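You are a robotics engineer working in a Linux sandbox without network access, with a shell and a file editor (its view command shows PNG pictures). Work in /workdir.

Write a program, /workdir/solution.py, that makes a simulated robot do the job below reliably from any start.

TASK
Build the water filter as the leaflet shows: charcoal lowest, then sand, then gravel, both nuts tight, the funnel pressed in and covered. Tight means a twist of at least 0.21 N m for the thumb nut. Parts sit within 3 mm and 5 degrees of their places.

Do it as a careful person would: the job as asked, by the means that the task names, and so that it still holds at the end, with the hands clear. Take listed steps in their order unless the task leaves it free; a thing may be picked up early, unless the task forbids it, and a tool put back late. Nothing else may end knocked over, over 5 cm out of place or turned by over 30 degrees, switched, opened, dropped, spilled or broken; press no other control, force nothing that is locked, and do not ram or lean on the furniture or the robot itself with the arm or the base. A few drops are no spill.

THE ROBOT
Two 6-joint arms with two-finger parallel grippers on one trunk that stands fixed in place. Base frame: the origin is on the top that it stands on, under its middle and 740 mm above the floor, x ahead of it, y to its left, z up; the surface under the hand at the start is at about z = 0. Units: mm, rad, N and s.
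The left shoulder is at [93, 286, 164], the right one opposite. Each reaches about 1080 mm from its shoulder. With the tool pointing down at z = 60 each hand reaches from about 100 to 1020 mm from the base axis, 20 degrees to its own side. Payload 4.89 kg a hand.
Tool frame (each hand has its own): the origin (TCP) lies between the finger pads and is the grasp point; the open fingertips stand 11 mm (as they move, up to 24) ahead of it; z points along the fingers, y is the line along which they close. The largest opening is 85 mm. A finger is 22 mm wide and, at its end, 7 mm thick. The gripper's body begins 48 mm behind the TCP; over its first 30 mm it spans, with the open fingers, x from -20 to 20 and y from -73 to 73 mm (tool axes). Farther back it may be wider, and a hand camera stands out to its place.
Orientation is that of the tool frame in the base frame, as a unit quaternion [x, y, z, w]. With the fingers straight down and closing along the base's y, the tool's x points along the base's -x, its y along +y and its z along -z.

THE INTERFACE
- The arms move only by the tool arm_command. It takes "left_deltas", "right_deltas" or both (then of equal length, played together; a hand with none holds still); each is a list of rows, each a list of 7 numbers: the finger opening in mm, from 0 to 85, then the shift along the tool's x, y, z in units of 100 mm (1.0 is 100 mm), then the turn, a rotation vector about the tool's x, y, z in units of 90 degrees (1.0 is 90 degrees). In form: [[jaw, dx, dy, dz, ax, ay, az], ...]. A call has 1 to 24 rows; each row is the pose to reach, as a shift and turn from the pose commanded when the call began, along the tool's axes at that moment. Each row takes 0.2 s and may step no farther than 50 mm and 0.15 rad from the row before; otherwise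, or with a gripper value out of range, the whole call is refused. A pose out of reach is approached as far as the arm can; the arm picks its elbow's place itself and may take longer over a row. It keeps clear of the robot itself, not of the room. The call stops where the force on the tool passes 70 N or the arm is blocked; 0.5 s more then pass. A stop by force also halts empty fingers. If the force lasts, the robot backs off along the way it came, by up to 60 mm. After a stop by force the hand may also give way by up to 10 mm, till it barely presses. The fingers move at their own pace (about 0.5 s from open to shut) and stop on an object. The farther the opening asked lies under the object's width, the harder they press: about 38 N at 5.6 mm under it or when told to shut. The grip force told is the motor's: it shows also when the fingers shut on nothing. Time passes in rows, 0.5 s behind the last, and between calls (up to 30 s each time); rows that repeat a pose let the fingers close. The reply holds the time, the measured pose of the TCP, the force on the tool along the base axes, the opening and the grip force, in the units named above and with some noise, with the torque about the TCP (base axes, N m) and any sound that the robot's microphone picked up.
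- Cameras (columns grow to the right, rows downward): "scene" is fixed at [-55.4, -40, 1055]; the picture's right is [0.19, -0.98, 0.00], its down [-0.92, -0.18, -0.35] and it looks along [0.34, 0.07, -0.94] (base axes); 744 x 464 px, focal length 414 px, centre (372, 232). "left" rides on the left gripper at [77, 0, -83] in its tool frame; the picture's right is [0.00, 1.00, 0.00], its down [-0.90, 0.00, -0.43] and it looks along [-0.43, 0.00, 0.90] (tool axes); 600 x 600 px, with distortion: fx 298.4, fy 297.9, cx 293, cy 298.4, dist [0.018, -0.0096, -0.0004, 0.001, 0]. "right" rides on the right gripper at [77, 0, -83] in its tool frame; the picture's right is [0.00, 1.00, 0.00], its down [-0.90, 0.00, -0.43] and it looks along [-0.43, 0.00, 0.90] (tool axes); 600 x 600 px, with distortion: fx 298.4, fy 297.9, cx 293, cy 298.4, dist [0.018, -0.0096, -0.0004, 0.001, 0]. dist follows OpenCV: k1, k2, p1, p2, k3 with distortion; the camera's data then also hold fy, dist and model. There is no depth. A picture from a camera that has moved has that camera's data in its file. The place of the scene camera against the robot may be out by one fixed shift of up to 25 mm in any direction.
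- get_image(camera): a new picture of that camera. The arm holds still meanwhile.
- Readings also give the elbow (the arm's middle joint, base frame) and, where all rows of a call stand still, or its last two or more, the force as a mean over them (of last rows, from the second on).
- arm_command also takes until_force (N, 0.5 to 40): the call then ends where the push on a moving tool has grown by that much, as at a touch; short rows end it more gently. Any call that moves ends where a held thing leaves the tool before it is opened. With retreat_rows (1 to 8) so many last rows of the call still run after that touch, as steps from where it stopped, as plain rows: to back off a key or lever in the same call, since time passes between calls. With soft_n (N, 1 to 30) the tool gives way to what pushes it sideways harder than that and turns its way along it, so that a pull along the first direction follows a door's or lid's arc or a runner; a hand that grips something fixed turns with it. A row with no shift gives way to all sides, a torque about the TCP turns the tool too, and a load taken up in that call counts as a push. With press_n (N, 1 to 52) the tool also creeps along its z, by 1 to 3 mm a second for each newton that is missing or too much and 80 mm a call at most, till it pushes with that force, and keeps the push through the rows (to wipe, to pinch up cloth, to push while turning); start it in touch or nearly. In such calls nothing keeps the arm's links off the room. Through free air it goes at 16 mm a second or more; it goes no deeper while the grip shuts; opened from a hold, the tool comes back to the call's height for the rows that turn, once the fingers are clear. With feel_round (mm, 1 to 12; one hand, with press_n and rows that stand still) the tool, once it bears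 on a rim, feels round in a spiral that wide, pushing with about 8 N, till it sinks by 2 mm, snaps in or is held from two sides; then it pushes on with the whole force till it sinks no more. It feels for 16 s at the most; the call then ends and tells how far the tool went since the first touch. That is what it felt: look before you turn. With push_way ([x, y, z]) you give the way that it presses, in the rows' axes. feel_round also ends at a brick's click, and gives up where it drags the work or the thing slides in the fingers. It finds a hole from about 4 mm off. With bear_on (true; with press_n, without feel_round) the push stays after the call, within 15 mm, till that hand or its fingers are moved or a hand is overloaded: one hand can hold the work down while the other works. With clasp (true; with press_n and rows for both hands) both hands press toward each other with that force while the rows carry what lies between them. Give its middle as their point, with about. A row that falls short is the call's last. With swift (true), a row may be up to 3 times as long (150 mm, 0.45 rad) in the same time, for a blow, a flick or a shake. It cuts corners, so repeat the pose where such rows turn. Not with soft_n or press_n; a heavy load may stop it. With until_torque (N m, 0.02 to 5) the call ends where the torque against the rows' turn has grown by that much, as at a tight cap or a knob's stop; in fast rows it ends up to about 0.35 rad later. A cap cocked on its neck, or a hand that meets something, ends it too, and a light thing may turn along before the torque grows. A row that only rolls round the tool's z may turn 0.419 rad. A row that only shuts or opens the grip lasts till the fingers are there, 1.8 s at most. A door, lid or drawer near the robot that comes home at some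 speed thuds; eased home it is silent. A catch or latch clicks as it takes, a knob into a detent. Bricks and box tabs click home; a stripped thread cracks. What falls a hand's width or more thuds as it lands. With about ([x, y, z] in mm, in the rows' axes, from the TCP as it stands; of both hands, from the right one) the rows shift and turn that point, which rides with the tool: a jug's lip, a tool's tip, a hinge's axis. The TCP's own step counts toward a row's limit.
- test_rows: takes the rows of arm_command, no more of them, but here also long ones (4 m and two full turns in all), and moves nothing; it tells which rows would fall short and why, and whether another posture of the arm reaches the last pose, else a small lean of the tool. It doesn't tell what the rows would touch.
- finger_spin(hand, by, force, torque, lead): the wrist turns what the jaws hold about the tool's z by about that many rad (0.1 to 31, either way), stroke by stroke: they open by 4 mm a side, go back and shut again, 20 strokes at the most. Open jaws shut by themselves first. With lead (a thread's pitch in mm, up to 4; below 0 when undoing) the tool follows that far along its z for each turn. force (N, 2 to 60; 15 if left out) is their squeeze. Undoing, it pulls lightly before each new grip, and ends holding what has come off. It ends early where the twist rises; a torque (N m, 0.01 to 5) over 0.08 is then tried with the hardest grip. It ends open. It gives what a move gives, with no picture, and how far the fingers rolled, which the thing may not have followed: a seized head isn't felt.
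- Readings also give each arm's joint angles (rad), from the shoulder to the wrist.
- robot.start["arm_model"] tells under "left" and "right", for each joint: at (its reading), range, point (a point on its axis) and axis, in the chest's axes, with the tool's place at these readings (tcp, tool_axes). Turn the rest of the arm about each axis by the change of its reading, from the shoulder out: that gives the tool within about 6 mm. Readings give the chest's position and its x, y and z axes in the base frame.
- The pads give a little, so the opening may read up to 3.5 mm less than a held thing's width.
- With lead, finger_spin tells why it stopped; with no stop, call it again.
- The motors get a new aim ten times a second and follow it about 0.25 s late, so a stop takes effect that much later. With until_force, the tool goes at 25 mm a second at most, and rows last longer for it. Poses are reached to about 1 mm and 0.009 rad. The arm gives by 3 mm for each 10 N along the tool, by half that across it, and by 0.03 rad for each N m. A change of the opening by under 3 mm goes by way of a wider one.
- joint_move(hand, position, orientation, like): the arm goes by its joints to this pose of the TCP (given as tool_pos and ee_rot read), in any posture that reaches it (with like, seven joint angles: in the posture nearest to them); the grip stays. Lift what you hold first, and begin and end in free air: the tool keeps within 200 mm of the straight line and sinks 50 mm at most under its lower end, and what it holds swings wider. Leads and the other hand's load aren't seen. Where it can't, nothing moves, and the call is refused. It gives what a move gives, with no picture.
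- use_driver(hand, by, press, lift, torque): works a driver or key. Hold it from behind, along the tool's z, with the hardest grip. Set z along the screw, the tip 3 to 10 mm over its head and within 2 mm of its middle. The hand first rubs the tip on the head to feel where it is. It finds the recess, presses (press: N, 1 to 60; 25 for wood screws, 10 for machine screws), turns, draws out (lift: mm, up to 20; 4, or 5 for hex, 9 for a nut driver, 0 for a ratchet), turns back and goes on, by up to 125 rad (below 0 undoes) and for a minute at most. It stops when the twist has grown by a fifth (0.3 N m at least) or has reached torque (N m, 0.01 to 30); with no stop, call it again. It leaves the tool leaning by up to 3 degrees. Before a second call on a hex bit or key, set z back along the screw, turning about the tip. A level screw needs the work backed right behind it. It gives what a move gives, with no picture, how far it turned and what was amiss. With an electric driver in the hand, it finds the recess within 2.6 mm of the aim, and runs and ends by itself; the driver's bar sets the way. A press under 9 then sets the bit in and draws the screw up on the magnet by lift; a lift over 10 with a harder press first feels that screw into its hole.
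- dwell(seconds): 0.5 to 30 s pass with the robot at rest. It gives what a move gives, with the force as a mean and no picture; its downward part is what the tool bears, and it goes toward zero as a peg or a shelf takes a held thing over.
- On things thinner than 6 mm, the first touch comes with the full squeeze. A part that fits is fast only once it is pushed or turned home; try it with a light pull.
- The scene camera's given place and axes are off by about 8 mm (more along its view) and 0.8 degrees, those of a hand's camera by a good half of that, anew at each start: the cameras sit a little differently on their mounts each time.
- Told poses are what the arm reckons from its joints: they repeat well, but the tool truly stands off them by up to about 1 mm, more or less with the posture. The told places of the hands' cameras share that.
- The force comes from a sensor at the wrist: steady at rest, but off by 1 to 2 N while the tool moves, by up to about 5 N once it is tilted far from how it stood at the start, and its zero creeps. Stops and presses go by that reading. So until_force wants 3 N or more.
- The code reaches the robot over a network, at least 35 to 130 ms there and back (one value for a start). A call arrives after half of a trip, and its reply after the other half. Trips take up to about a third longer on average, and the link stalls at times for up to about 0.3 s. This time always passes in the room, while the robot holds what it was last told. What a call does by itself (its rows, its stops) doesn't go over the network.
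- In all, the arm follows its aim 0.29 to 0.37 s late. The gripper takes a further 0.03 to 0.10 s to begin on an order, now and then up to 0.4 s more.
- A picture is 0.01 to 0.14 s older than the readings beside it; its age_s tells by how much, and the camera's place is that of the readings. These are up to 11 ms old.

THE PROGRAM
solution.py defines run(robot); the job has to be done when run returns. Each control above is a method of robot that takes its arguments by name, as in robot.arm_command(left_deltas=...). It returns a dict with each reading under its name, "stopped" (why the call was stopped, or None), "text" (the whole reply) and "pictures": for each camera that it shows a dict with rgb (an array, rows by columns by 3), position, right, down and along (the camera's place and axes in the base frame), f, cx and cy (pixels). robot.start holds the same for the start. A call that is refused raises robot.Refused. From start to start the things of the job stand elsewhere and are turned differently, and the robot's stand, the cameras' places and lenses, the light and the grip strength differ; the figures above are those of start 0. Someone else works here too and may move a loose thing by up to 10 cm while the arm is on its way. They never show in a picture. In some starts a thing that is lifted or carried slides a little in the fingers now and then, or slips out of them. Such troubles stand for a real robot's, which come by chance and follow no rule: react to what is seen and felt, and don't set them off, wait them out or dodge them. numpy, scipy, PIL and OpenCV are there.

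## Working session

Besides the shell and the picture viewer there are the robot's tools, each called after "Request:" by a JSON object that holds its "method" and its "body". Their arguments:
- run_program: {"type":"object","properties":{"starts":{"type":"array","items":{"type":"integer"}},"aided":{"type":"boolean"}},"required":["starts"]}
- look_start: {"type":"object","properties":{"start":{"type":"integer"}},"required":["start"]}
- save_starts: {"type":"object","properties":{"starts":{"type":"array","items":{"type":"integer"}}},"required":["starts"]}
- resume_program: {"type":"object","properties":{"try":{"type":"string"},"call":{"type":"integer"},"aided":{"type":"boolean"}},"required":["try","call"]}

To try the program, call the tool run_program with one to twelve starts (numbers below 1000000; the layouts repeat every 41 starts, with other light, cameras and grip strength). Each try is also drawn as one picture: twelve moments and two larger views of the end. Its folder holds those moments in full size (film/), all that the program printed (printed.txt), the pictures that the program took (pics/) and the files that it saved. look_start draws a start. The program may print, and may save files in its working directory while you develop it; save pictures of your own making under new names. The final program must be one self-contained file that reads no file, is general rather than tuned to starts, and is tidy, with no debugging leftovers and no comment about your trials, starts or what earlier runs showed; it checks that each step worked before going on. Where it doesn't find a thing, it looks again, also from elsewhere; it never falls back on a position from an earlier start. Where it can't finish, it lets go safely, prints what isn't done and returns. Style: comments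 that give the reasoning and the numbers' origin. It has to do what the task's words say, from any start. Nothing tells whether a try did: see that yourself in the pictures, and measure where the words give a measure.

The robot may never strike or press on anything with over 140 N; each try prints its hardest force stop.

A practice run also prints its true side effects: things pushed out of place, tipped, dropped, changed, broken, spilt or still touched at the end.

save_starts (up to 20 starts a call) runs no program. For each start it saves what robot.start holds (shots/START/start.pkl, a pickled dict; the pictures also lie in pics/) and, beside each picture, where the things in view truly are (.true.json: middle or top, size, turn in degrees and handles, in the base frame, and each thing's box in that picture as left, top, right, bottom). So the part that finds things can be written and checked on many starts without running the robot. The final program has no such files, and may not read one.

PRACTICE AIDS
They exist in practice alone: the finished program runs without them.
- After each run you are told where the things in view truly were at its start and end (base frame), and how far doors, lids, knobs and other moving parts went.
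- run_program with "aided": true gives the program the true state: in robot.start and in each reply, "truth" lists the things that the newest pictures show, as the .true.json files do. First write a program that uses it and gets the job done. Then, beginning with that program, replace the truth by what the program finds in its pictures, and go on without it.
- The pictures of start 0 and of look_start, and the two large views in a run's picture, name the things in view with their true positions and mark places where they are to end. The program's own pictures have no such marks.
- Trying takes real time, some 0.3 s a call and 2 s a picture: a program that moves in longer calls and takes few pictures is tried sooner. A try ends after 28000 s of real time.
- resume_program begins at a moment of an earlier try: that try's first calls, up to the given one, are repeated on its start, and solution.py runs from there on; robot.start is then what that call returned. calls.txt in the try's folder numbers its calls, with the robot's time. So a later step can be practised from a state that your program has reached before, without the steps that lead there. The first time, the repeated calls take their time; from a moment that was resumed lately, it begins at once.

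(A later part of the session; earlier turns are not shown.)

View /workdir/view/a.png

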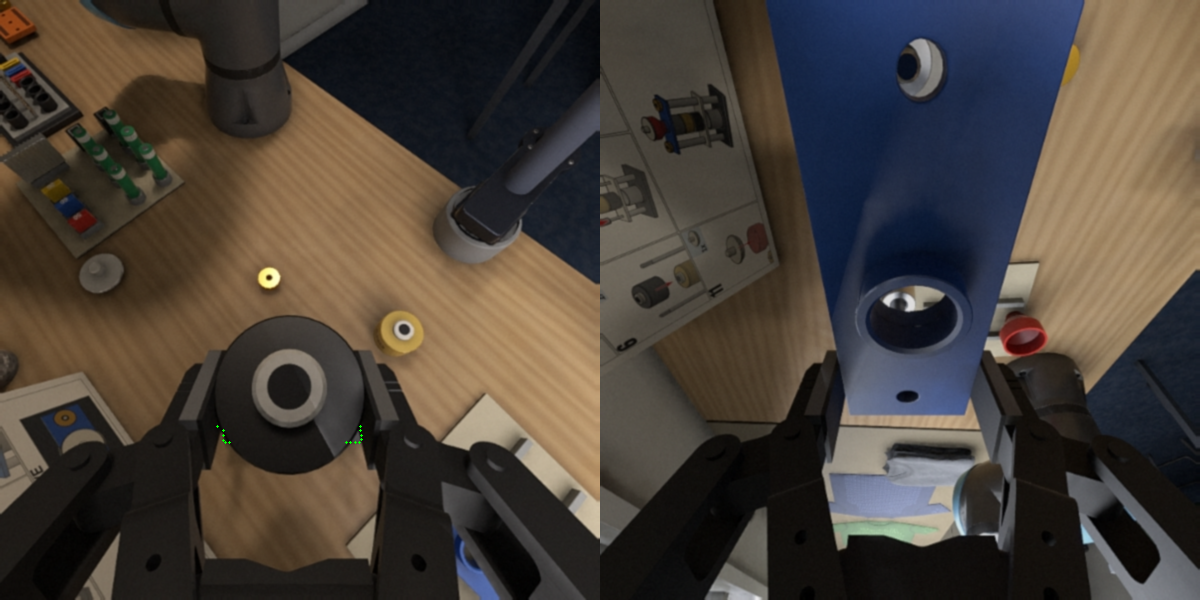

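```bash
cd /workdir; wc -l src/*.py; ls; ls dev | head -80; cat dev/ed.py dev/mk.sh dev/wrap.py
```

```text
   91 src/10_geom.py
  227 src/20_shapes.py
  434 src/30_vision.py
   95 src/40_robot.py
  151 src/45_hand.py
  275 src/50_room.py
  536 src/60_job.py
 1809 total
cache
dev
pics
runs
shots
solution.py
src
src_014
src_v1
start0
view
base.py
build.sh
cam.py
data.py
dims.py
ed.py
exp1.py
exp2.py
exp3.py
exp4.py
exp5.py
exp6.py
exp7.py
fake.py
hough.py
kin.py
lg.sh
mk.sh
mkcache.py
sheet.py
show.py
smoke.py
sol.py
t1.py
t10.py
t11.py
t12.py
t13.py
t14.py
t15.py
t16.py
t17.py
t18.py
t19.py
t2.py
t20.py
t21.py
t22.py
t23.py
t24.py
t25.py
t26.py
t27.py
t28.py
t29.py
t3.py
t30.py
t31.py
t32.py
t33.py
t4.py
t5.py
t6.py
t7.py
t8.py
t9.py
tools.py
truth.py
v.py
wrap.py
def sub(f,a,b,n=1):
    f='/workdir/src/'+f; s=open(f).read(); assert s.count(a)>=1,(f,a); assert n==0 or s.count(a)==n,(f,a,s.count(a)); open(f,'w').write(s.replace(a,b))
def between(f,a,b,new):
    f='/workdir/src/'+f; s=open(f).read(); i=s.index(a); j=s.index(b,i); open(f,'w').write(s[:i]+new+s[j:])
G,SH,VI,RO,HA,RM,JO='10_geom.py','20_shapes.py','30_vision.py','40_robot.py','45_hand.py','50_room.py','60_job.py'
#!/bin/bash
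# dev build: solution + wrapper (+ optional extra file)
cd /workdir; dev/build.sh; cat dev/sol.py dev/wrap.py $1 > solution.py; python3 -m pyflakes dev/sol.py 2>/dev/null; python3 -c "import ast;ast.parse(open('solution.py').read())"


# ===== dev wrapper =====
import pickle, sys, time, traceback, builtins
np.set_printoptions(precision=1, suppress=True, linewidth=200)
LOG = []; TXT = []; G = {'t': 0, 'truth': [], 'job': None, 'tag': '', 'part': None}
TN = {'cup':'steel cup','spout plate':'spout plate','charcoal':'charcoal cartridge','sand':'sand cartridge','gravel':'gravel cartridge','first sleeve':'spacer sleeve','second sleeve':'spacer sleeve','top plate':'top plate','first nut':'thumb nut','second nut':'thumb nut','funnel':'funnel','lid':'funnel lid','stand':'filter stand'}
def say(*a):
    TXT.append(f"{G['t']:6.1f} " + ' '.join(map(str, a)))
def flush():
    open('log.txt', 'w').write('\n'.join(TXT) + '\n'); pickle.dump(LOG, open('log.pkl', 'wb'))
def print(*a):
    say('PRINT', *a); builtins.print(f"{G['t']:.0f}", *a)
def vs(name, thing):
    T = [t for t in G['truth'] if t['name'] == TN[name]]
    s = f"{name} {thing.score:.2f} at {thing.middle} tilt {thing.tilt/DEG:.1f}"
    if T:
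        t = min(T, key=lambda t: norm(thing.middle - t['centre']))
        s += f" | err {thing.middle - t['centre']} true tilt {t['tilt']}"
        if thing.shape.period: s += f" dyaw {wrap(heading(thing.pose) - t['yaw']*DEG, math.pi)/DEG:.1f}"
    return s
class Spy:
    def __init__(s, r): s.r = r; s.start = r.start; s.Refused = r.Refused
    def __getattr__(s, n):
        f = getattr(s.r, n)
        def call(**k):
            r = f(**k); G['t'] = r.get('time_s', G['t'])
            if n == 'get_image':
                p = r['pictures'][k['camera']]; G['truth'] = r.get('truth', []); j = G['job']; h = j.hand
                LOG.append(dict(t=G['t'], tag=G['tag'], hand=k['camera'], cam={a: b for a, b in p.items() if a != 'rgb'}, truth=G['truth'], width=float(h.read('width')),
                    told=h.lens.told, mount=h.lens.mount, load=h.load and h.load.pose, stand=j.table.stand and j.table.stand.pose,
                    loose={q.name: t.pose for q, t in j.table.loose.items()}, seated=[q.name for q in j.table.seated],
                    taken={q.name: t for q, t in j.table.taken_from.items()}))
            elif n == 'test_rows':
                if 'fall short' in r['text']: say('    test_rows', r['text'][:200])
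            else:
                ex = [l[:170] for l in r['text'].split('\n') if l and not l.startswith(('left', 'right', 'chest', 'time', 'stops so', 'head pan'))]
                if ex or k.get('press_n'):
                    h = k.get('hand') or ('left' if 'left_deltas' in k else 'right' if 'right_deltas' in k else G['job'].hand.name)
                    more = f"roll {r[h + '_joint angles'][-1]} T {r[h + '_torque']}" if n == 'finger_spin' else ''
                    say('   ', n, {a: b for a, b in k.items() if 'deltas' not in a and a not in ('push_way', 'hand', 'by', 'lead')}, r[h + '_tool_pos'], 'F', r[h + '_wrist_force'], 'w', r[h + '_width'], more, [e.replace('the force on the tool changed by as much as was asked', 'TOUCH').split('; the commanded')[0] for e in ex])
            return r
        return call
def hook(cls, name, before=None, after=None):
    f = getattr(cls, name)
    def g(self, *a, **k):
        if before: before(self, *a)
        t = time.process_time(); r = f(self, *a, **k)
        if after: after(self, r, time.process_time() - t, *a)
        return r
    setattr(cls, name, g)
def tag(n):
    def b(self, *a):
        if a and hasattr(a[0], 'name'): G['part'] = a[0]
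        G['tag'] = n + ':' + G['part'].name; say(G['tag'], 'pic', len(LOG)); flush()
    return b
for n in ('survey', 'grasp', 'insert', 'inspect', 'tighten', 'press_in', 'set_down'): hook(Job, n, tag(n))
def stock(self, r, dt, views):
    G['truth'] = [t for e in LOG[-len(views):] for t in e['truth']]
    say('stock cpu', round(dt), vs('stand', self.stand))
    for p, t in self.loose.items():
        if len(LOG) < 25 or p is G['part']: say('     ', vs(p.name, t))
    for p in PARTS:
        if p not in self.loose and p not in self.seated: say('      MISSING', p.name, {(tuple(t['centre']), t['tilt']) for t in G['truth'] if t['name'] == TN[p.name]})
hook(Table, 'take_stock', None, stock)
_distinct = distinct
def distinct(t, o=()):
    G['last'] = _distinct(t, o); return G['last']
hook(Table, 'search_for', None, lambda s, r, dt, p, n, v: say('      cands', p.name, [(round(float(t.score), 2), t.middle.round().tolist(), round(t.tilt / DEG)) for t in G['last'][:4]]) if len(LOG) > 12 else None)
hook(Table, 'calibrate', None, lambda s, r, dt, v: say('calibrate cpu', round(dt), [(inverse(h.lens.told) @ h.lens.mount)[:3, 3] for h in G['job'].hands]))
hook(Table, 'sight_stand', None, lambda s, r, dt, *a: say('    ', vs('stand', r)))
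hook(Job, 'plan_grip', None, lambda s, r, dt, p: say('   grip', r.hand.name, 'w', r.width, 'spin', round(heading(r.pose @ turn(0, math.pi, 0)) / DEG), 'lean', round(angle_between(r.pose[:3, 2], -UP) / DEG),
     'tool lean', round(angle_between((s.table.loose[p].pose @ r.pose)[:3, 2], -UP) / DEG), 'risk', round(s.risk(r.hand, s.table.loose[p].pose @ r.pose, r.opening), 1), 'prospect', round(s.prospect(p, r), 1), 'cpu', round(dt, 1)))
hook(Job, 'way_to', None, lambda s, r, dt, *a: say('   route', r and round(max(p[2, 3] for p in r)), 'to', a[0][:3, 3], 'cpu', round(dt, 1)) if not r or dt > 3 or s.hand.load else None)
hook(Job, 'lower', None, lambda s, r, dt, p, rest, sp: say('     lower', r, 'height', round((inverse(rest) @ s.hand.aim @ s.hand.load.pose)[2, 3], 1)))
hook(Hand, 'shut', None, lambda s, r, dt, w: say('     shut', s.held_width, s.read('grasp_force'), s.read('tool_pos'), 'F', s.read('wrist_force')))
_locate, _fit = locate, fit
def locate(shape, guesses, views, slack, others=(), hue=None, frame=None):
    G['in'] = True; r = _locate(shape, guesses, views, slack, others, hue, frame); G['in'] = False
    if len(views) == 1 and SOLE not in shape.solids and G['tag'].startswith(('grasp', 'insert')):
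        d = (inverse(views[0].tool) @ r.pose @ inverse(guesses[0]) @ views[0].tool)
        say('     ', 'hover' if frame is None else 'slid?' if slack[2] > 3 else 'load ', vs(G['part'].name, r), 'moved', (r.middle - apply(guesses[0], shape.middle)) @ views[0].tool[:3, :3], rotvec(d) / DEG)
    return r
def fit(thing, views, slack, *a, **k):
    r = _fit(thing, views, slack, *a, **k)
    if G['tag'].startswith('inspect') and SOLE not in thing.shape.solids: say('      off', r.middle - thing.middle, vs(G['part'].name, r))
    return r
hook(Job, '__init__', None, lambda s, *a: G.update(job=s))
_run = run
def run(robot):
    try:
        _run(Spy(robot))
        if 'after' in G: G['after'](G['job'])
    except Exception as e: say(traceback.format_exc()); print('CRASH', repr(e)[:100])
    say('end'); flush()
```

```bash
cd /workdir; cat src/10_geom.py src/20_shapes.py
```

```text
import copy
import itertools
import math
from dataclasses import dataclass
from functools import cached_property, lru_cache

import cv2
import numpy as np
from scipy import ndimage
from scipy.optimize import least_squares
from scipy.spatial.transform import Rotation

# ---------------------------------------------------------------------------------------------
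# Poses are 4 x 4 matrices; lengths are in mm and angles in rad.
# ---------------------------------------------------------------------------------------------

UP = np.array([0.0, 0.0, 1.0])
DEG = math.pi / 180


def pose(position=(0, 0, 0), rotation=None):
    T = np.eye(4)
    T[:3, 3] = position
    if rotation is not None:
        T[:3, :3] = rotation
    return T


def shift(x, y, z):
    return pose((x, y, z))


def turn(x, y, z):
    """The pose that turns by the rotation vector (x, y, z)."""
    return pose(rotation=cv2.Rodrigues(np.array([x, y, z], float))[0])


def inverse(T):
    return pose(-T[:3, :3].T @ T[:3, 3], T[:3, :3].T)


def apply(T, points):
    return np.asarray(points) @ T[:3, :3].T + T[:3, 3]


def rotvec(T):
    return Rotation.from_matrix(T[:3, :3]).as_rotvec()


def twist(v):
    """The pose for a shift v[:3] and a rotation vector v[3:]."""
    return shift(*v[:3]) @ turn(*v[3:])


def twists(vectors):
    poses = np.tile(np.eye(4), (len(vectors), 1, 1))
    poses[:, :3, 3], poses[:, :3, :3] = vectors[:, :3], Rotation.from_rotvec(vectors[:, 3:]).as_matrix()
    return poses


def norm(v):
    return np.linalg.norm(v, axis=-1)


def unit(v):
    return v / np.maximum(norm(v), 1e-9)[..., None]


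def angle_between(a, b):
    return math.acos(np.clip(unit(np.asarray(a)) @ unit(np.asarray(b)), -1, 1))


def heading(T):
    return math.atan2(T[1, 0], T[0, 0])


def wrap(angle, period=2 * math.pi):
    return (angle + period / 2) % period - period / 2


def swing(a, b):
    """The smallest turn that takes direction a to direction b."""
    axis = np.cross(a, b)
    return turn(*unit(axis) * angle_between(a, b))


def downward(x, y, z, yaw=0.0, lean=0.0):
    """A tool that points down; its camera looks toward yaw, and lean tips the fingers that way."""
    return shift(x, y, z) @ turn(0, 0, yaw) @ turn(0, math.pi - lean, 0)


# ---------------------------------------------------------------------------------------------
# Solids. Each gives a signed distance (for hiding and collisions), points on its skin, and the
# edges that a camera sees as rows of (point, tangent, normal of one face, normal of the other).
# ---------------------------------------------------------------------------------------------

def spaced(a, b, step):
    n = max(1, round(float(norm(np.subtract(b, a))) / step))
    return np.linspace(a, b, 2 * n + 1)[1::2]


def circle(radius, z, normals=((0, 1), (0, 1)), at=(0, 0)):
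    """A circular edge; the faces' normals are given as (radial, axial)."""
    a = np.linspace(0, 2 * math.pi, max(14, round(radius * 1.6)), endpoint=False)
    out = np.stack([np.cos(a), np.sin(a), 0 * a], 1)
    faces = [out * radial + UP * axial for radial, axial in normals]
    return np.stack([out * radius + (*at, z), np.cross(UP, out), *faces], 1)


class Box:
    def __init__(self, low, high, frame=np.eye(4), step=5.0):
        self.half = (np.array(high, float) - low) / 2
        self.frame = frame @ pose(self.half + low)
        self.back = inverse(self.frame)
        self.step = step

    def distance(self, points):
        q = np.abs(apply(self.back, points)) - self.half
        return norm(np.maximum(q, 0)) + np.minimum(q.max(-1), 0)

    def skin(self):
        axes = [np.linspace(-h, h, math.ceil(2 * h / self.step) + 1) for h in self.half]
        grid = np.stack(np.meshgrid(*axes), -1).reshape(-1, 3)
        return apply(self.frame, grid[(np.abs(grid) > self.half - 1e-6).any(1)])

    def edges(self, faces=(1, -1)):
        """The rims of the top (1) and bottom (-1) faces."""
        rows = []
        for up, (i, j), side in itertools.product(faces, ((0, 1), (1, 0)), (1, -1)):
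            along, out = np.eye(3)[i], np.eye(3)[j] * side
            middle = (out + UP * up) * self.half
            for p in spaced(middle - along * self.half, middle + along * self.half, self.step):
                rows.append([p, along, out, UP * up])
        rows = np.array(rows) @ self.frame[:3, :3].T
        rows[:, 0] += self.frame[:3, 3]
        return rows


class Lathe:
    """A turned solid. The profile runs (radius, z) outward along the foot and back over the top."""
    GRAIN = 0.25

    def __init__(self, profile, at=(0, 0)):
        self.profile = np.array(profile, float)
        self.at = np.array([*at, 0.0])
        run = unit(np.roll(self.profile, -1, 0) - self.profile)
        self.normals = np.stack([run[:, 1], -run[:, 0]], 1)
        self.low = np.array([0, self.profile[:, 1].min() - 3])
        self.high = self.profile.max(0) + 3
        solid = np.zeros(((self.high - self.low) / self.GRAIN + 2).astype(int)[::-1], np.uint8)
        cv2.fillPoly(solid, [np.round((self.profile - self.low) / self.GRAIN).astype(np.int32)], 1)
        outside, inside = (ndimage.distance_transform_edt(m) for m in (1 - solid, solid))
        self.table = self.GRAIN * (outside - np.maximum(inside - 1, 0))

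    def distance(self, points):
        p = points - self.at
        q = np.stack([np.hypot(p[..., 0], p[..., 1]), p[..., 2]], -1)
        near = np.clip(q, self.low, self.high)
        cell = np.round((near - self.low) / self.GRAIN).astype(int)
        return self.table[cell[..., 1], cell[..., 0]] + norm(q - near)

    def skin(self):
        rings = [p for a, b in zip(self.profile, np.roll(self.profile, -1, 0))
                 for p in (a, *spaced(a, b, 6.0)) if p[0] > 2]
        return np.concatenate([circle(r, z)[:, 0] for r, z in rings]) + self.at

    def edges(self, *corners):
        """The circles at these corners of the profile."""
        return np.concatenate([circle(*self.profile[i], self.normals[[i - 1, i]], self.at[:2])
                               for i in corners])

    def flanks(self, *sides, step=4.0):
        """Rows of (x, y, radius, z, radial normal, axial normal) along these sides of the profile."""
        return np.array([[*self.at[:2], *p, *self.normals[i]] for i in sides
                         for p in spaced(self.profile[i], self.profile[i + 1], step)])


class Shifted:
    def __init__(self, solid, offset):
        self.solid, self.offset = solid, offset

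    def distance(self, points):
        return self.solid.distance(points - self.offset)

    def skin(self):
        return self.solid.skin() + self.offset


class Shape:
    """Solids with the edges and round flanks by which a camera knows them. period is the turn
    about z after which it looks the same, 0 for a round thing."""

    def __init__(self, solids, edges=(), flanks=(), period=2 * math.pi):
        self.solids, self.period = solids, period
        self.edges = np.concatenate([np.zeros((0, 4, 3)), *edges]).astype(np.float32)
        self.flanks = np.concatenate([np.zeros((0, 6)), *flanks]).astype(np.float32)
        self.skin = np.concatenate([s.skin() for s in solids])
        self.middle = (self.skin.min(0) + self.skin.max(0)) / 2
        self.reach = float(norm(self.skin - self.middle).max())
        # Twelve points well inside the outline of the first solid, at which its hue is read.
        body = solids[0].skin()
        body = body[np.random.default_rng(1).choice(len(body), 6, replace=False)] - body.mean(0)
        self.core = (solids[0].skin().mean(0) + 0.75 * np.vstack([body, -body])).astype(np.float32)

    def distance(self, points):
        return np.min([s.distance(points) for s in self.solids], 0)

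    def outline(self, eyes, stride=1):
        """Points, tangents and whether they face the eye, each (eyes, points), in the shape's frame."""
        eyes = eyes.astype(np.float32)
        p, t, first, second = self.edges[::stride].transpose(1, 0, 2)
        facing = np.maximum(eyes @ first.T - (p * first).sum(1), eyes @ second.T - (p * second).sum(1))
        points = [np.broadcast_to(p, (len(eyes), *p.shape))]
        tangents = [np.broadcast_to(t, points[0].shape)]
        seen = [facing > 0]
        if len(self.flanks):
            x, y, r, z, radial, axial = self.flanks[::stride].T
            dx, dy = eyes[:, :1] - x, eyes[:, 1:2] - y
            away = np.hypot(dx, dy) + 1e-6
            # On a flank's outline the line of sight grazes the surface.
            cos = (r - axial / radial * (eyes[:, 2:] - z)) / away
            sin = np.sqrt(np.maximum(1 - cos * cos, 0))
            for s in (sin, -sin):
                ux, uy = (dx * cos - dy * s) / away, (dy * cos + dx * s) / away
                points.append(np.stack([x + r * ux, y + r * uy, z + 0 * ux], -1))
                tangents.append(np.stack([-axial * ux, -axial * uy, radial + 0 * ux], -1))
                seen.append(np.abs(cos) < 0.9)
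        return tuple(np.concatenate(v, 1) for v in (points, tangents, seen))

    def hides(self, points, eye):
        """Which of the points lie behind this shape; all in the shape's frame."""
        way = unit(eye - points)
        middle = ((self.middle - points) * way).sum(1)
        near = (norm(points + way * middle[:, None] - self.middle) < self.reach) & (middle > -self.reach)
        hidden = np.zeros(len(points), bool)
        if near.any():
            steps = np.arange(-self.reach, self.reach, 2.5) + middle[near, None]
            steps = np.clip(steps, 1.5, norm(eye - points[near])[:, None] - 30)
            probes = points[near, None] + way[near, None] * steps[..., None]
            hidden[near] = (self.distance(probes) < -0.3).any(1)
        return hidden


def turned(profile, corners, sides, *marks, step=4.0):
    body = Lathe(profile)
    return Shape([body], [body.edges(*corners), *marks], [body.flanks(*sides, step=step)], period=0)


# The parts' measures, taken from close pictures and the jaws' readings. A part's frame has its
# origin in the middle of its foot and z along its axis; a plate's x runs along its length.
ROD_X, ROD_TOP = 56.0, 223.0
CUP = turned([(0, 0), (27, 0), (27, 52), (24.5, 52), (24.5, 3), (0, 3)], (1, 2, 3), (1,))
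CARTRIDGE = turned([(0, 8), (12.5, 8), (12.5, 0), (26, 0), (26, 36), (12, 36), (12, 42), (0, 43)],
                   (2, 3, 4, 6), (3,), circle(6.8, 43.3))
# A sleeve's flanks mirror the table, so they count for less than its ends.
SLEEVE = turned([(4.4, 0), (9.5, 0), (9.5, 108.3), (4.4, 108.3)], (0, 1, 2, 3), (1,), step=9.0)
NUT = turned([(4.1, 0), (8, 0), (8, 5), (15, 5), (15, 15), (4.1, 15)], (0, 1, 3, 4, 5), (3,))
FUNNEL = turned([(7.5, 0), (12, 0), (12, 9), (15.5, 9), (15.5, 12), (29, 32), (29, 52), (25.7, 52),
                 (25.7, 33), (7.5, 12)], (1, 3, 5, 6, 7), (1, 4, 5))
LID = turned([(0, 0), (25, 0), (25, 7.3), (29.5, 7.3), (29.5, 10.7), (7.7, 10.7), (7.7, 27), (0, 27)],
             (1, 3, 4, 6), (5,))


def plate(bottom, top, bosses, edges):
    slab = Box((-72, -27, bottom), (72, 27, top))
    holes = [circle(4.6, z, ((0, up), (0, up)), (x, 0))
             for x in (-ROD_X, ROD_X) for z, up in ((top, 1), (bottom, -1))]
    return Shape([slab, *bosses], [slab.edges(), *holes, *edges], period=math.pi)


NIPPLE = Lathe([(0, 0), (10, 0), (10, 9), (11.5, 17), (11.5, 22.5), (0, 24)])
COLLAR = Lathe([(12.8, 0), (16, 0), (16, 18.3), (12.8, 18.3)])
SPOUT_PLATE = plate(9, 17, [NIPPLE],
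                    [NIPPLE.edges(1, 4), circle(6.8, 24.3), circle(6, 0, ((0, -1), (0, -1)))])
TOP_PLATE = plate(0, 8, [COLLAR], [COLLAR.edges(0, 2, 3)])

SOLE = Box((-80, -50, 0), (80, 50, 12))
RING = Lathe([(28.2, 12), (31.8, 12), (31.8, 18), (28.2, 18)])
RODS = [Lathe([(0, 12), (9, 12), (9, 80), (3.9, 80), (3.9, 220), (3, ROD_TOP), (0, ROD_TOP)], (x, 0))
        for x in (-ROD_X, ROD_X)]
STAND = Shape([SOLE, RING, *RODS],
              [SOLE.edges(), RING.edges(2, 3), *(r.edges(2, 5) for r in RODS)],
              [r.flanks(1, 3) for r in RODS], period=math.pi)


def tip_reach(opening):
    """How far the fingertips stand ahead of the TCP: they swing on 57.5 mm links, from 11 to 24."""
    return 11 - 43.6 + math.sqrt(57.5 ** 2 - (opening / 2 - 5) ** 2)


def bar(a, b, thickness, width):
    """A link of the gripper between two (y, z) points."""
    length = math.dist(a, b)
    frame = shift(0, *a) @ turn(math.atan2(b[1] - a[1], b[0] - a[0]), 0, 0)
    return Box((-width / 2, 0, -thickness / 2), (width / 2, length, thickness / 2), frame, 12.0)


WRIST = Lathe([(0, -190), (39, -190), (39, -95), (0, -95)])
HOUSING = [WRIST, Box((-20, -40, -100), (20, 40, -48), step=12.0),
           Box((-57, -16, -120), (-33, 16, -77), step=12.0),
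           Box((63, -14, -114), (93, 14, -77), step=12.0),
           Box((0, -10, -6), (34, 10, 6), shift(36, 0, -120) @ turn(0, -25 * DEG, 0), 12.0)]


@lru_cache(None)
def gripper(opening):
    """The hand in its tool frame, from the robot's description and pictures by the other hand."""
    y, z = opening / 2, tip_reach(opening)
    knee = (57 + 10 * (opening / 85) ** 2, -67 - 14 * opening / 85)
    solids = list(HOUSING)
    for s in (1, -1):
        solids += [bar((s * (y + 4.5), z - 12), (s * (y + 4.5), z), 9, 22),
                   bar((s * (y + 7.5), z - 42), (s * (y + 7.5), z - 12), 15, 22),
                   bar((s * (y + 9), z - 39), (s * 13, -74), 12, 39),
                   bar((s * (y + 24), z - 40), (s * knee[0], knee[1]), 13, 29)]
    return Shape(solids)
```

```bash
cd /workdir; cat src/30_vision.py
```

```text
# ---------------------------------------------------------------------------------------------
# Vision: a shape's edges are projected into the hand cameras' pictures and laid on their edges.
# ---------------------------------------------------------------------------------------------

# Tints are log(red / green) and log(blue / green), which shadows leave alone. These are the
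# parts' tints less that of the wooden table, so that a camera's colour cast drops out.
WOOD, GREY, RED, BLUE, YELLOW = range(5)
TINTS = np.array([(0, 0), (-0.16, 0.23), (0.9, 0.15), (-0.45, 0.7), (0.03, -0.4)], np.float32)


def tint(rgb):
    level = np.log(rgb + 8)
    return level[..., ::2] - level[..., 1:2]


def camera_pose(picture):
    axes = np.stack([picture['right'], picture['down'], picture['along']], 1)
    return pose(picture['position'], Rotation.from_matrix(axes).as_matrix())


class Lens:
    """A hand camera. 'told' is its given place on the tool, 'mount' the calibrated one."""

    def __init__(self, picture, tool):
        self.told = inverse(tool) @ camera_pose(picture)
        self.focal = np.array([picture['f'], picture.get('fy', picture['f'])], np.float32)
        self.centre = np.array([picture['cx'], picture['cy']], np.float32)
        self.size = picture['rgb'].shape[1::-1]
        K = np.array([[self.focal[0], 0, self.centre[0]], [0, self.focal[1], self.centre[1]], [0, 0, 1]])
        dist = np.array(picture.get('dist', np.zeros(5)), float)
        self.maps = cv2.initUndistortRectifyMap(K, dist, None, K, self.size, cv2.CV_32FC1)
        self.mount, self.woods = self.told, []

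    def pixels(self, points):
        """Pixels of points in the camera's frame."""
        return points[..., :2] / np.maximum(points[..., 2:], 1) * self.focal + self.centre

    def beside(self, things, camera):
        """The pixels that none of the things covers, for the camera at this pose."""
        clear = np.zeros(self.size[::-1], np.uint8)
        clear[2:-2, 2:-2] = 1
        for thing in things:
            for solid in thing.shape.solids:
                points = apply(inverse(camera) @ thing.pose, solid.skin())
                points = points[points[:, 2] > 20]
                if len(points) > 2:
                    cv2.fillConvexPoly(clear, cv2.convexHull(self.pixels(points).astype(np.int32)), 0)
        return cv2.erode(clear, np.ones((7, 7), np.uint8)) > 0


class View:
    """One picture, freed of distortion, with the tool's pose when it was taken."""

    def __init__(self, lens, picture, opening):
        self.lens, self.opening = lens, round(opening)
        self.tool = camera_pose(picture) @ inverse(lens.told)
        raw = np.asarray(picture['rgb'], np.float32)
        rgb = cv2.remap(raw, *lens.maps, cv2.INTER_CUBIC, borderMode=cv2.BORDER_REPLICATE)
        self.rgb = cv2.GaussianBlur(np.clip(rgb, 0, 255), (0, 0), 0.6)
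        tints = tint(self.rgb[::6, ::6]).reshape(-1, 2)
        warm = tints[np.abs(tints[:, 0] - tints[:, 1] - 0.6) < 0.3]
        if len(warm) > 0.15 * len(tints):
            lens.woods.append(np.median(warm, 0))

    @cached_property
    def hues(self):
        """For each hue, the pixels that have it. An overexposed pixel may be of any part's hue."""
        tints = tint(cv2.GaussianBlur(self.rgb, (0, 0), 1.0)) - np.median(self.lens.woods, 0)
        nearest = np.argmin([np.square(tints - t).sum(2) for t in TINTS], 0)
        glare = self.rgb[..., 0] > 248
        return np.array([(nearest == hue) | (glare & (hue != WOOD)) for hue in range(len(TINTS))])

    def since(self, earlier, known):
        """This view with hues only where it differs from an earlier one from the same place, and
        with the known things masked. The arm comes back to a place to within a few pixels; the
        corners of a square on the table lay one picture on the other."""
        square = grid((-60, -60), (60, 60), 120) + self.camera[:3, 3] * (1, 1, 0)
        warp = cv2.getPerspectiveTransform(*(view.pixels(square).astype(np.float32) for view in (earlier, self)))
        before = cv2.warpPerspective(earlier.rgb, warp, self.lens.size, borderMode=cv2.BORDER_REPLICATE)
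        now, before = np.log(self.rgb + 20), np.log(before + 20)
        now = now - np.median(now - before)
        near = np.ones((5, 5), np.uint8)
        changed = (np.maximum(now - cv2.dilate(before, near), cv2.erode(before, near) - now) > 0.06).any(2)
        news = copy.copy(self)
        news.hues = self.hues & (cv2.dilate(changed.astype(np.uint8), near) > 0)
        news.clear = self.clear & self.lens.beside(known, self.camera)
        return news

    @cached_property
    def sharp(self):
        """Edge directions as doubled angles: length 1 at a clear edge, 0 where there is none."""
        level = np.log(cv2.GaussianBlur(self.rgb, (0, 0), 0.6) + 20)
        gradient = (cv2.Sobel(level, -1, 1, 0) + 1j * cv2.Sobel(level, -1, 0, 1)) / 8
        square = (gradient ** 2).mean(2)
        parts = (square.real, square.imag, (np.abs(gradient) ** 2).mean(2))
        real, imag, power = (cv2.GaussianBlur(p, (0, 0), 0.7) for p in parts)
        # Wood grain and shadows change by under 3 % a pixel; a part's edge changes by more.
        return ((real + 1j * imag) / (power + 0.03 ** 2)).astype(np.complex64)

    @cached_property
    def soft(self):
        """The same, spread over some pixels for a coarse search."""
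        field = 1.5 * ndimage.gaussian_filter(self.sharp, 2.5)
        return field / np.maximum(np.abs(field), 1)

    @cached_property
    def clear(self):
        """The pixels that the hand itself does not cover."""
        return self.lens.beside([Thing(gripper(self.opening), self.tool)], self.camera)

    @property
    def camera(self):
        return self.tool @ self.lens.mount

    def pixels(self, points):
        return self.lens.pixels(apply(inverse(self.camera), points))

    def cells(self, pixels):
        column, row = (np.clip(pixels[..., i] + 0.5, 0, self.lens.size[i] - 1).astype(np.intp)
                       for i in (0, 1))
        return row, column

    def shows(self, points):
        return self.clear[self.cells(self.pixels(points))]

    def colours(self, points):
        return self.rgb[self.cells(self.pixels(points))]


class Thing:
    """A shape at a pose. 'score' is the share of its visible edges that the pictures bore out."""

    def __init__(self, shape, where, score=0.0):
        self.shape, self.pose, self.score = shape, where, score

    @property
    def middle(self):
        return apply(self.pose, self.shape.middle)

    @property
    def tilt(self):
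        return angle_between(self.pose[:3, 2], UP)

    @cached_property
    def skin(self):
        return apply(self.pose, self.shape.skin)

    def distance(self, points):
        return self.shape.distance(apply(inverse(self.pose), points))


def rough_scores(shape, poses, views, hue=None, soft=False):
    """How well the shape's edges, and its hue if given, agree with the views at each of many poses."""
    stride = max(1, (len(shape.edges) + 2 * len(shape.flanks)) // (50 if soft else 120))
    total, count = np.zeros((2, len(poses)))
    for view, first in itertools.product(views, range(0, len(poses), 4000)):
        placed = (inverse(view.camera) @ poses[first:first + 4000]).astype(np.float32)
        rotations, origins = placed[:, :3, :3].transpose(0, 2, 1), placed[:, None, :3, 3]
        share = shown = np.ones(len(placed), bool)
        if hue is not None:
            cells = view.cells(view.lens.pixels(shape.core @ rotations + origins))
            clear = view.clear[cells]
            shown = clear.mean(1) > 0.6
            share = (view.hues[hue][cells] & clear).sum(1) / np.maximum(clear.sum(1), 1)
        count[first:first + 4000] += shown
        worth = np.flatnonzero(shown & (share > 0.3))
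        rotations, origins = rotations[worth], origins[worth]
        points, tangents, facing = shape.outline(-(rotations @ origins.transpose(0, 2, 1))[..., 0], stride)
        points, tangents = points @ rotations + origins, tangents @ rotations
        run = tangents[..., :2] * points[..., 2:] - points[..., :2] * tangents[..., 2:]
        run = run[..., 0] + 1j * run[..., 1]
        cells = view.cells(view.lens.pixels(points))
        agree = -((view.soft if soft else view.sharp)[cells] * run.conj() / (run + 1e-6)).real
        counted = facing & view.clear[cells]
        agree = (agree * counted).sum(1) / np.maximum(counted.sum(1), 0.7 * facing.sum(1) + 1)
        total[first + worth] += agree * np.minimum(share[worth] + 0.3, 1)
    # The extra half view keeps a place that few views show from winning by luck.
    return total / (count + 0.5)


def visible_edges(thing, view, others):
    """The thing's edge points and tangents, in its own frame, that nothing hides in this view."""
    eye = view.camera[:3, 3]
    points, tangents, seen = (v[0] for v in thing.shape.outline(apply(inverse(thing.pose), eye)[None]))
    world = apply(thing.pose, points)
    pixels = view.pixels(world)
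    seen = seen & ((pixels > 5) & (pixels < np.subtract(view.lens.size, 6))).all(1)
    for cover in (thing, Thing(gripper(view.opening), view.tool), *others):
        back = inverse(cover.pose)
        seen[seen] = ~cover.shape.hides(apply(back, world[seen]), apply(back, eye))
    return points[seen], tangents[seen]


def match_edges(where, points, tangents, view, span):
    """For each edge point: the direction across the edge in the picture, how many pixels that way
    the picture's edge lies, and how clear it is."""
    to_camera = inverse(view.camera) @ where
    p, t = apply(to_camera, points), tangents @ to_camera[:3, :3].T
    along = unit(t[:, :2] * p[:, 2:] - p[:, :2] * t[:, 2:])
    across = along[:, ::-1] * (1, -1)
    steps = np.arange(-span - 1, span + 1.01, 0.5)
    line = view.lens.pixels(p)[:, None] + across[:, None] * steps[:, None]
    strips = [cv2.remap(view.rgb, (line + along[:, None] * side).astype(np.float32), None,
                        cv2.INTER_LINEAR, borderMode=cv2.BORDER_REPLICATE) for side in (-1, 0, 1)]
    profile = sum(strips) / 3
    slope = norm(profile[:, 2:] - profile[:, :-2]) / math.sqrt(3)
    sideways = norm(strips[2] - strips[0])[:, 2:-2] / (2 * math.sqrt(3))
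    before, here, after = slope[:, :-2], slope[:, 1:-1], slope[:, 2:]
    contrast = np.maximum(here - sideways, 0) / (profile[:, 2:-2].mean(2) + 30)
    clearness = contrast ** 2 / (contrast ** 2 + 0.035 ** 2) * ((here >= before) & (here > after))
    best = (clearness * np.exp(-(steps[2:-2] / span) ** 2)).argmax(1)
    pick = np.arange(len(p)), best
    bend = np.minimum(before[pick] + after[pick] - 2 * here[pick], -1e-3)
    offset = steps[2:-2][best] + np.clip(0.25 * (before[pick] - after[pick]) / bend, -0.25, 0.25)
    return across, offset, clearness[pick]


def edge_motion(where, points, across, view):
    """How many pixels each point moves across its edge with a twist of the thing."""
    to_camera = inverse(view.camera) @ where
    p = apply(to_camera, points)
    pull = across * view.lens.focal / p[:, 2:]
    pull = np.column_stack([pull, -(pull * p[:, :2]).sum(1) / p[:, 2]]) @ to_camera[:3, :3]
    return np.hstack([pull, np.cross(points, pull)])


def fit(thing, views, slack, others=(), spans=(3, 2, 1.5), frame=None):
    """The thing moved onto the pictures' edges. slack is how far it may plausibly be off, as a
    twist of the frame (the base's axes at its middle, if none is given); spans are the widths of
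    the search, in pixels, round by round. others may hide it."""
    where = frame = pose(thing.middle) if frame is None else frame
    stiffness = 1 / (np.square(slack) + 1e-10)
    ride, edges = inverse(frame) @ thing.pose, []
    for view in views:
        points, tangents = visible_edges(thing, view, others)
        if len(points) >= 15:
            edges.append((view, apply(ride, points), tangents @ ride[:3, :3].T))
    agreement = []
    for span in np.repeat(spans, 3):
        drift = inverse(frame) @ where
        H, g = np.diag(stiffness), -stiffness * np.append(drift[:3, 3], rotvec(drift))
        agreement = []
        for view, points, tangents in edges:
            across, offset, clearness = match_edges(where, points, tangents, view, span)
            J = edge_motion(where, points, across, view)
            # Neighbouring points err alike, so a view counts for 30 measurements at most.
            weight = 2 * clearness / (1 + (offset / (0.4 * span)) ** 2) * min(30 / len(points), 1)
            H, g = H + J.T @ (J * weight[:, None]), g + J.T @ (weight * offset)
            # A few edge points agree by chance, so a scrap of the thing counts for less.
            agreement.append(np.sum(clearness * np.exp(-(offset / 1.2) ** 2)) / (len(points) + 8))
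        where = where @ twist(np.linalg.solve(H, g))
    # An arm or an unknown thing may hide it in some views, so the worst third does not count.
    best = sorted(agreement)[len(agreement) // 3:]
    return Thing(thing.shape, where @ ride, float(np.mean(best)) if best else 0.0)


def locate(shape, guesses, views, slack, others=(), hue=None, frame=None):
    """The thing as the views show it near these guessed poses: rounds of ever smaller random
    twists bring it within the few pixels from which a fit takes hold."""
    poses, dice = np.array(guesses), np.random.default_rng(0)
    pivot = pose(apply(poses[0], shape.middle)) if frame is None else frame
    count = max(400, 2400 // max(len(views), 1))
    for scale in (1.0, 0.8, 0.6, 0.45, 0.3, 0.2):
        steps = pivot @ twists(dice.normal(size=(count, 6)) * slack * scale) @ inverse(pivot)
        poses = np.concatenate([poses, steps @ poses[dice.integers(len(poses), size=count)]])
        poses = poses[np.argsort(-rough_scores(shape, poses, views, hue, soft=scale > 0.7))[:12]]
    return fit(Thing(shape, poses[0]), views, np.multiply(slack, 0.5), others, frame=frame)


def showing(views, thing):
    return [view for view in views if view.shows(apply(thing.pose, thing.shape.core)).mean() > 0.5]


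def leeway(thing):
    """How far a coarse guess at a resting thing may be off. Plates often lean on the parts holder;
    a round thing rests at the tilt that its shape sets, and pictures show a small change only faintly."""
    if SOLE in thing.shape.solids:
        return 4, 4, 0, 0, 0, 0.04
    if thing.shape.period:
        return 4, 4, 4, 0.15, 0.15, 0.05
    return 4, 4, 2, 0, 0, 0.12 * math.sin(thing.tilt)


def settled(shape, hue, guesses, views, others=()):
    """A resting thing as many views show it. One within 2.5 mm of the table stands on it."""
    guess = Thing(shape, guesses[0])
    views = showing(views, guess)
    thing = locate(shape, guesses, views, leeway(guess), others, hue)
    lowest = thing.skin[:, 2].min()
    if lowest < 2.5:
        thing = fit(Thing(shape, shift(0, 0, -lowest) @ thing.pose), views, (2, 2, 0, 0, 0, 0), others, (2, 1.5))
    thing.score *= min(hue_share(thing, hue, views) + 0.4, 1)
    return right_way_round(thing, views)


def right_way_round(thing, views):
    """A cup's outline is the same from both ends. But across its flat foot the brightness varies by
    some 10 %, and across its mouth by 30 % or more."""
    if thing.shape is not CUP:
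        return thing
    height, votes = 2 * CUP.middle[2], 0
    for view, (z, way) in itertools.product(views, ((height, 1), (0, -1))):
        disc = apply(thing.pose, np.concatenate([circle(radius, z)[:, 0] for radius in (6, 13, 20)]))
        if way * unit(view.camera[:3, 3] - disc.mean(0)) @ thing.pose[:3, 2] > 0.3 and view.shows(disc).all():
            dark, bright = np.percentile(view.colours(disc).mean(1) + 10, (15, 85))
            votes += way if bright > 1.22 * dark else -way
    return Thing(CUP, thing.pose @ shift(0, 0, height) @ turn(math.pi, 0, 0), thing.score) if votes < 0 else thing


def grounded(shape, attitude):
    """The shift that sets the shape on the table in this attitude, its middle over the origin."""
    x, y, _ = apply(attitude, shape.middle)
    return shift(-x, -y, -apply(attitude, shape.skin)[:, 2].min())


def resting(shape, tilt=0):
    """Poses in which the shape rests at this tilt, in degrees. The headings lie so close that its
    ends move 9 mm from one to the next."""
    tipped = grounded(shape, turn(tilt * DEG, 0, 0)) @ turn(tilt * DEG, 0, 0)
    period = shape.period if tilt % 180 == 0 else 2 * math.pi
    count = max(1, math.ceil(period * shape.reach / 9))
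    return np.array([turn(0, 0, period * k / count) @ tipped for k in range(count)])


def search(shape, hue, attitudes, places, views, others=(), tries=6):
    """Likely poses of the shape, best first, from trying each attitude at each place."""
    middles = places + UP * np.mean(attitudes[:, 2, :3] @ shape.core.mean(0) + attitudes[:, 2, 3])
    shown, matched = np.zeros((2, len(places)))
    for view in views:
        near_hue = cv2.dilate(view.hues[hue].astype(np.uint8), np.ones((25, 25), np.uint8))
        shown += view.shows(middles)
        matched += view.shows(middles) * near_hue[view.cells(view.pixels(middles))]
    places = places[matched > 0.55 * shown]
    poses = np.tile(attitudes.astype(np.float32), (len(places), 1, 1, 1))
    poses[..., :3, 3] += places[:, None]
    poses = poses.reshape(-1, 4, 4)
    scores = rough_scores(shape, poses, views, hue, soft=True)
    poses = poses[np.argsort(-scores)[:min(8000, np.sum(scores > 0.05))]].astype(float)
    for other in others:
        cores = shape.core @ poses[:, :3, :3].transpose(0, 2, 1) + poses[:, None, :3, 3]
        poses = poses[other.distance(cores).min(1) > 0]
    found = []
    for _ in range(tries):
        if not len(poses):
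            break
        middles = poses[:, :3, :3] @ shape.middle + poses[:, :3, 3]
        alike = (norm(middles - middles[0]) < 0.3 * shape.reach + 8) & (poses[:, :3, 2] @ poses[0, :3, 2] > 0.85)
        if shape.period:
            alike &= np.abs(poses[:, :3, 0] @ poses[0, :3, 0]) > 0.95
        found.append(settled(shape, hue, poses[alike][:12], views, others))
        poses = poses[~alike]
    return distinct(found, others)


def distinct(things, others=()):
    """The things, best first, without those that a better one or one of the others rules out.
    Where two fit about as well, the upright one is the likelier."""
    kept = []
    for thing in sorted(things, key=lambda t: -t.score - 0.06 * (t.tilt < 45 * DEG)):
        if not any(overlap(thing, other) for other in (*kept, *others)):
            kept.append(thing)
    return kept


def hue_share(thing, hue, views):
    core = apply(thing.pose, thing.shape.core)
    tinted = [view.hues[hue][view.cells(view.pixels(core))][view.shows(core)] for view in views]
    return sum(map(np.sum, tinted)) / max(sum(map(len, tinted)), 1)


def standing_out(thing, hue, views):
    """By how much more the hue fills the thing's outline than a band round it, from -1 to 1."""
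    views, around = showing(views, thing), []
    for view in views:
        outside = view.lens.beside([thing], view.camera)
        band = outside & view.clear & ~ndimage.binary_erosion(outside, iterations=5)
        around.extend(view.hues[hue][band])
    return hue_share(thing, hue, views) - np.mean(around or [1])


def overlap(a, b):
    """Whether two things would have to pass through each other."""
    if norm(a.middle - b.middle) > a.shape.reach + b.shape.reach:
        return False
    # Thin walls can coincide without cutting each other, but no two parts share their middle.
    if norm(a.middle - b.middle) < 14 and max(a.shape.reach, b.shape.reach) < STAND.reach:
        return True
    return min(np.mean(a.distance(b.skin) > -2), np.mean(b.distance(a.skin) > -2)) < 0.97


def grid(low, high, step, levels=(0.0,)):
    """Places that cover a rectangle, on the table or at these levels."""
    lines = [np.arange(a, b + step / 2, step) for a, b in zip(low, high)]
    return np.stack(np.meshgrid(*lines, levels, indexing='ij'), -1).reshape(-1, 3)


def calibrate(things, views):
    """Moves each camera's mount, and the things along the table, till all views agree.
    things are (thing, hue) and stand on the table."""
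    lenses = list({view.lens: None for view in views})
    sightings = []
    for (k, (thing, hue)), view in itertools.product(enumerate(things), views):
        if not view.shows(apply(thing.pose, thing.shape.core)).all():
            continue
        # The given mounts are off by some 5 mm and half a degree: up to 14 mm on the table.
        poses = np.array([pose(p) @ thing.pose for p in grid((-14, -14), (14, 14), 2)])
        guess = poses[rough_scores(thing.shape, poses, [view], hue).argmax()]
        slack = (3, 3, 3, 0.01, 0.01, 0.04) if thing.shape is STAND else (3, 3, 1, 0, 0, 0)
        seen = fit(Thing(thing.shape, guess), [view], slack)
        if seen.score > 0.33:
            points, tangents = visible_edges(seen, view, ())
            across, offset, clearness = match_edges(seen.pose, points, tangents, view, 1.5)
            aim = (view.pixels(apply(seen.pose, points)) * across).sum(1) + offset
            sightings.append((k, view, points, across, aim, np.sqrt(clearness)))

    def unpack(x):
        """The unknowns are scaled so that 5 is a usual error for each."""
        moves, slides = x[:6 * len(lenses)].reshape(-1, 6), x[6 * len(lenses):].reshape(-1, 3)
        for lens, move in zip(lenses, moves):
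            lens.mount = lens.told @ twist(move * (1, 1, 1, 0.002, 0.002, 0.002))
        return [t.pose @ twist((dx, dy, 0, 0, 0, a / 100)) for (t, _), (dx, dy, a) in zip(things, slides)]

    def errors(x):
        poses = unpack(x)
        return np.concatenate([x / 5] + [
            weight * ((view.pixels(apply(poses[k], points)) * across).sum(1) - aim)
            for k, view, points, across, aim, weight in sightings])

    x = np.zeros(6 * len(lenses) + 3 * len(things))
    for loss in ('soft_l1', 'cauchy'):
        x = least_squares(errors, x, loss=loss, f_scale=0.5, max_nfev=20).x
    return [(Thing(thing.shape, where), hue) for (thing, hue), where in zip(things, unpack(x))]
```

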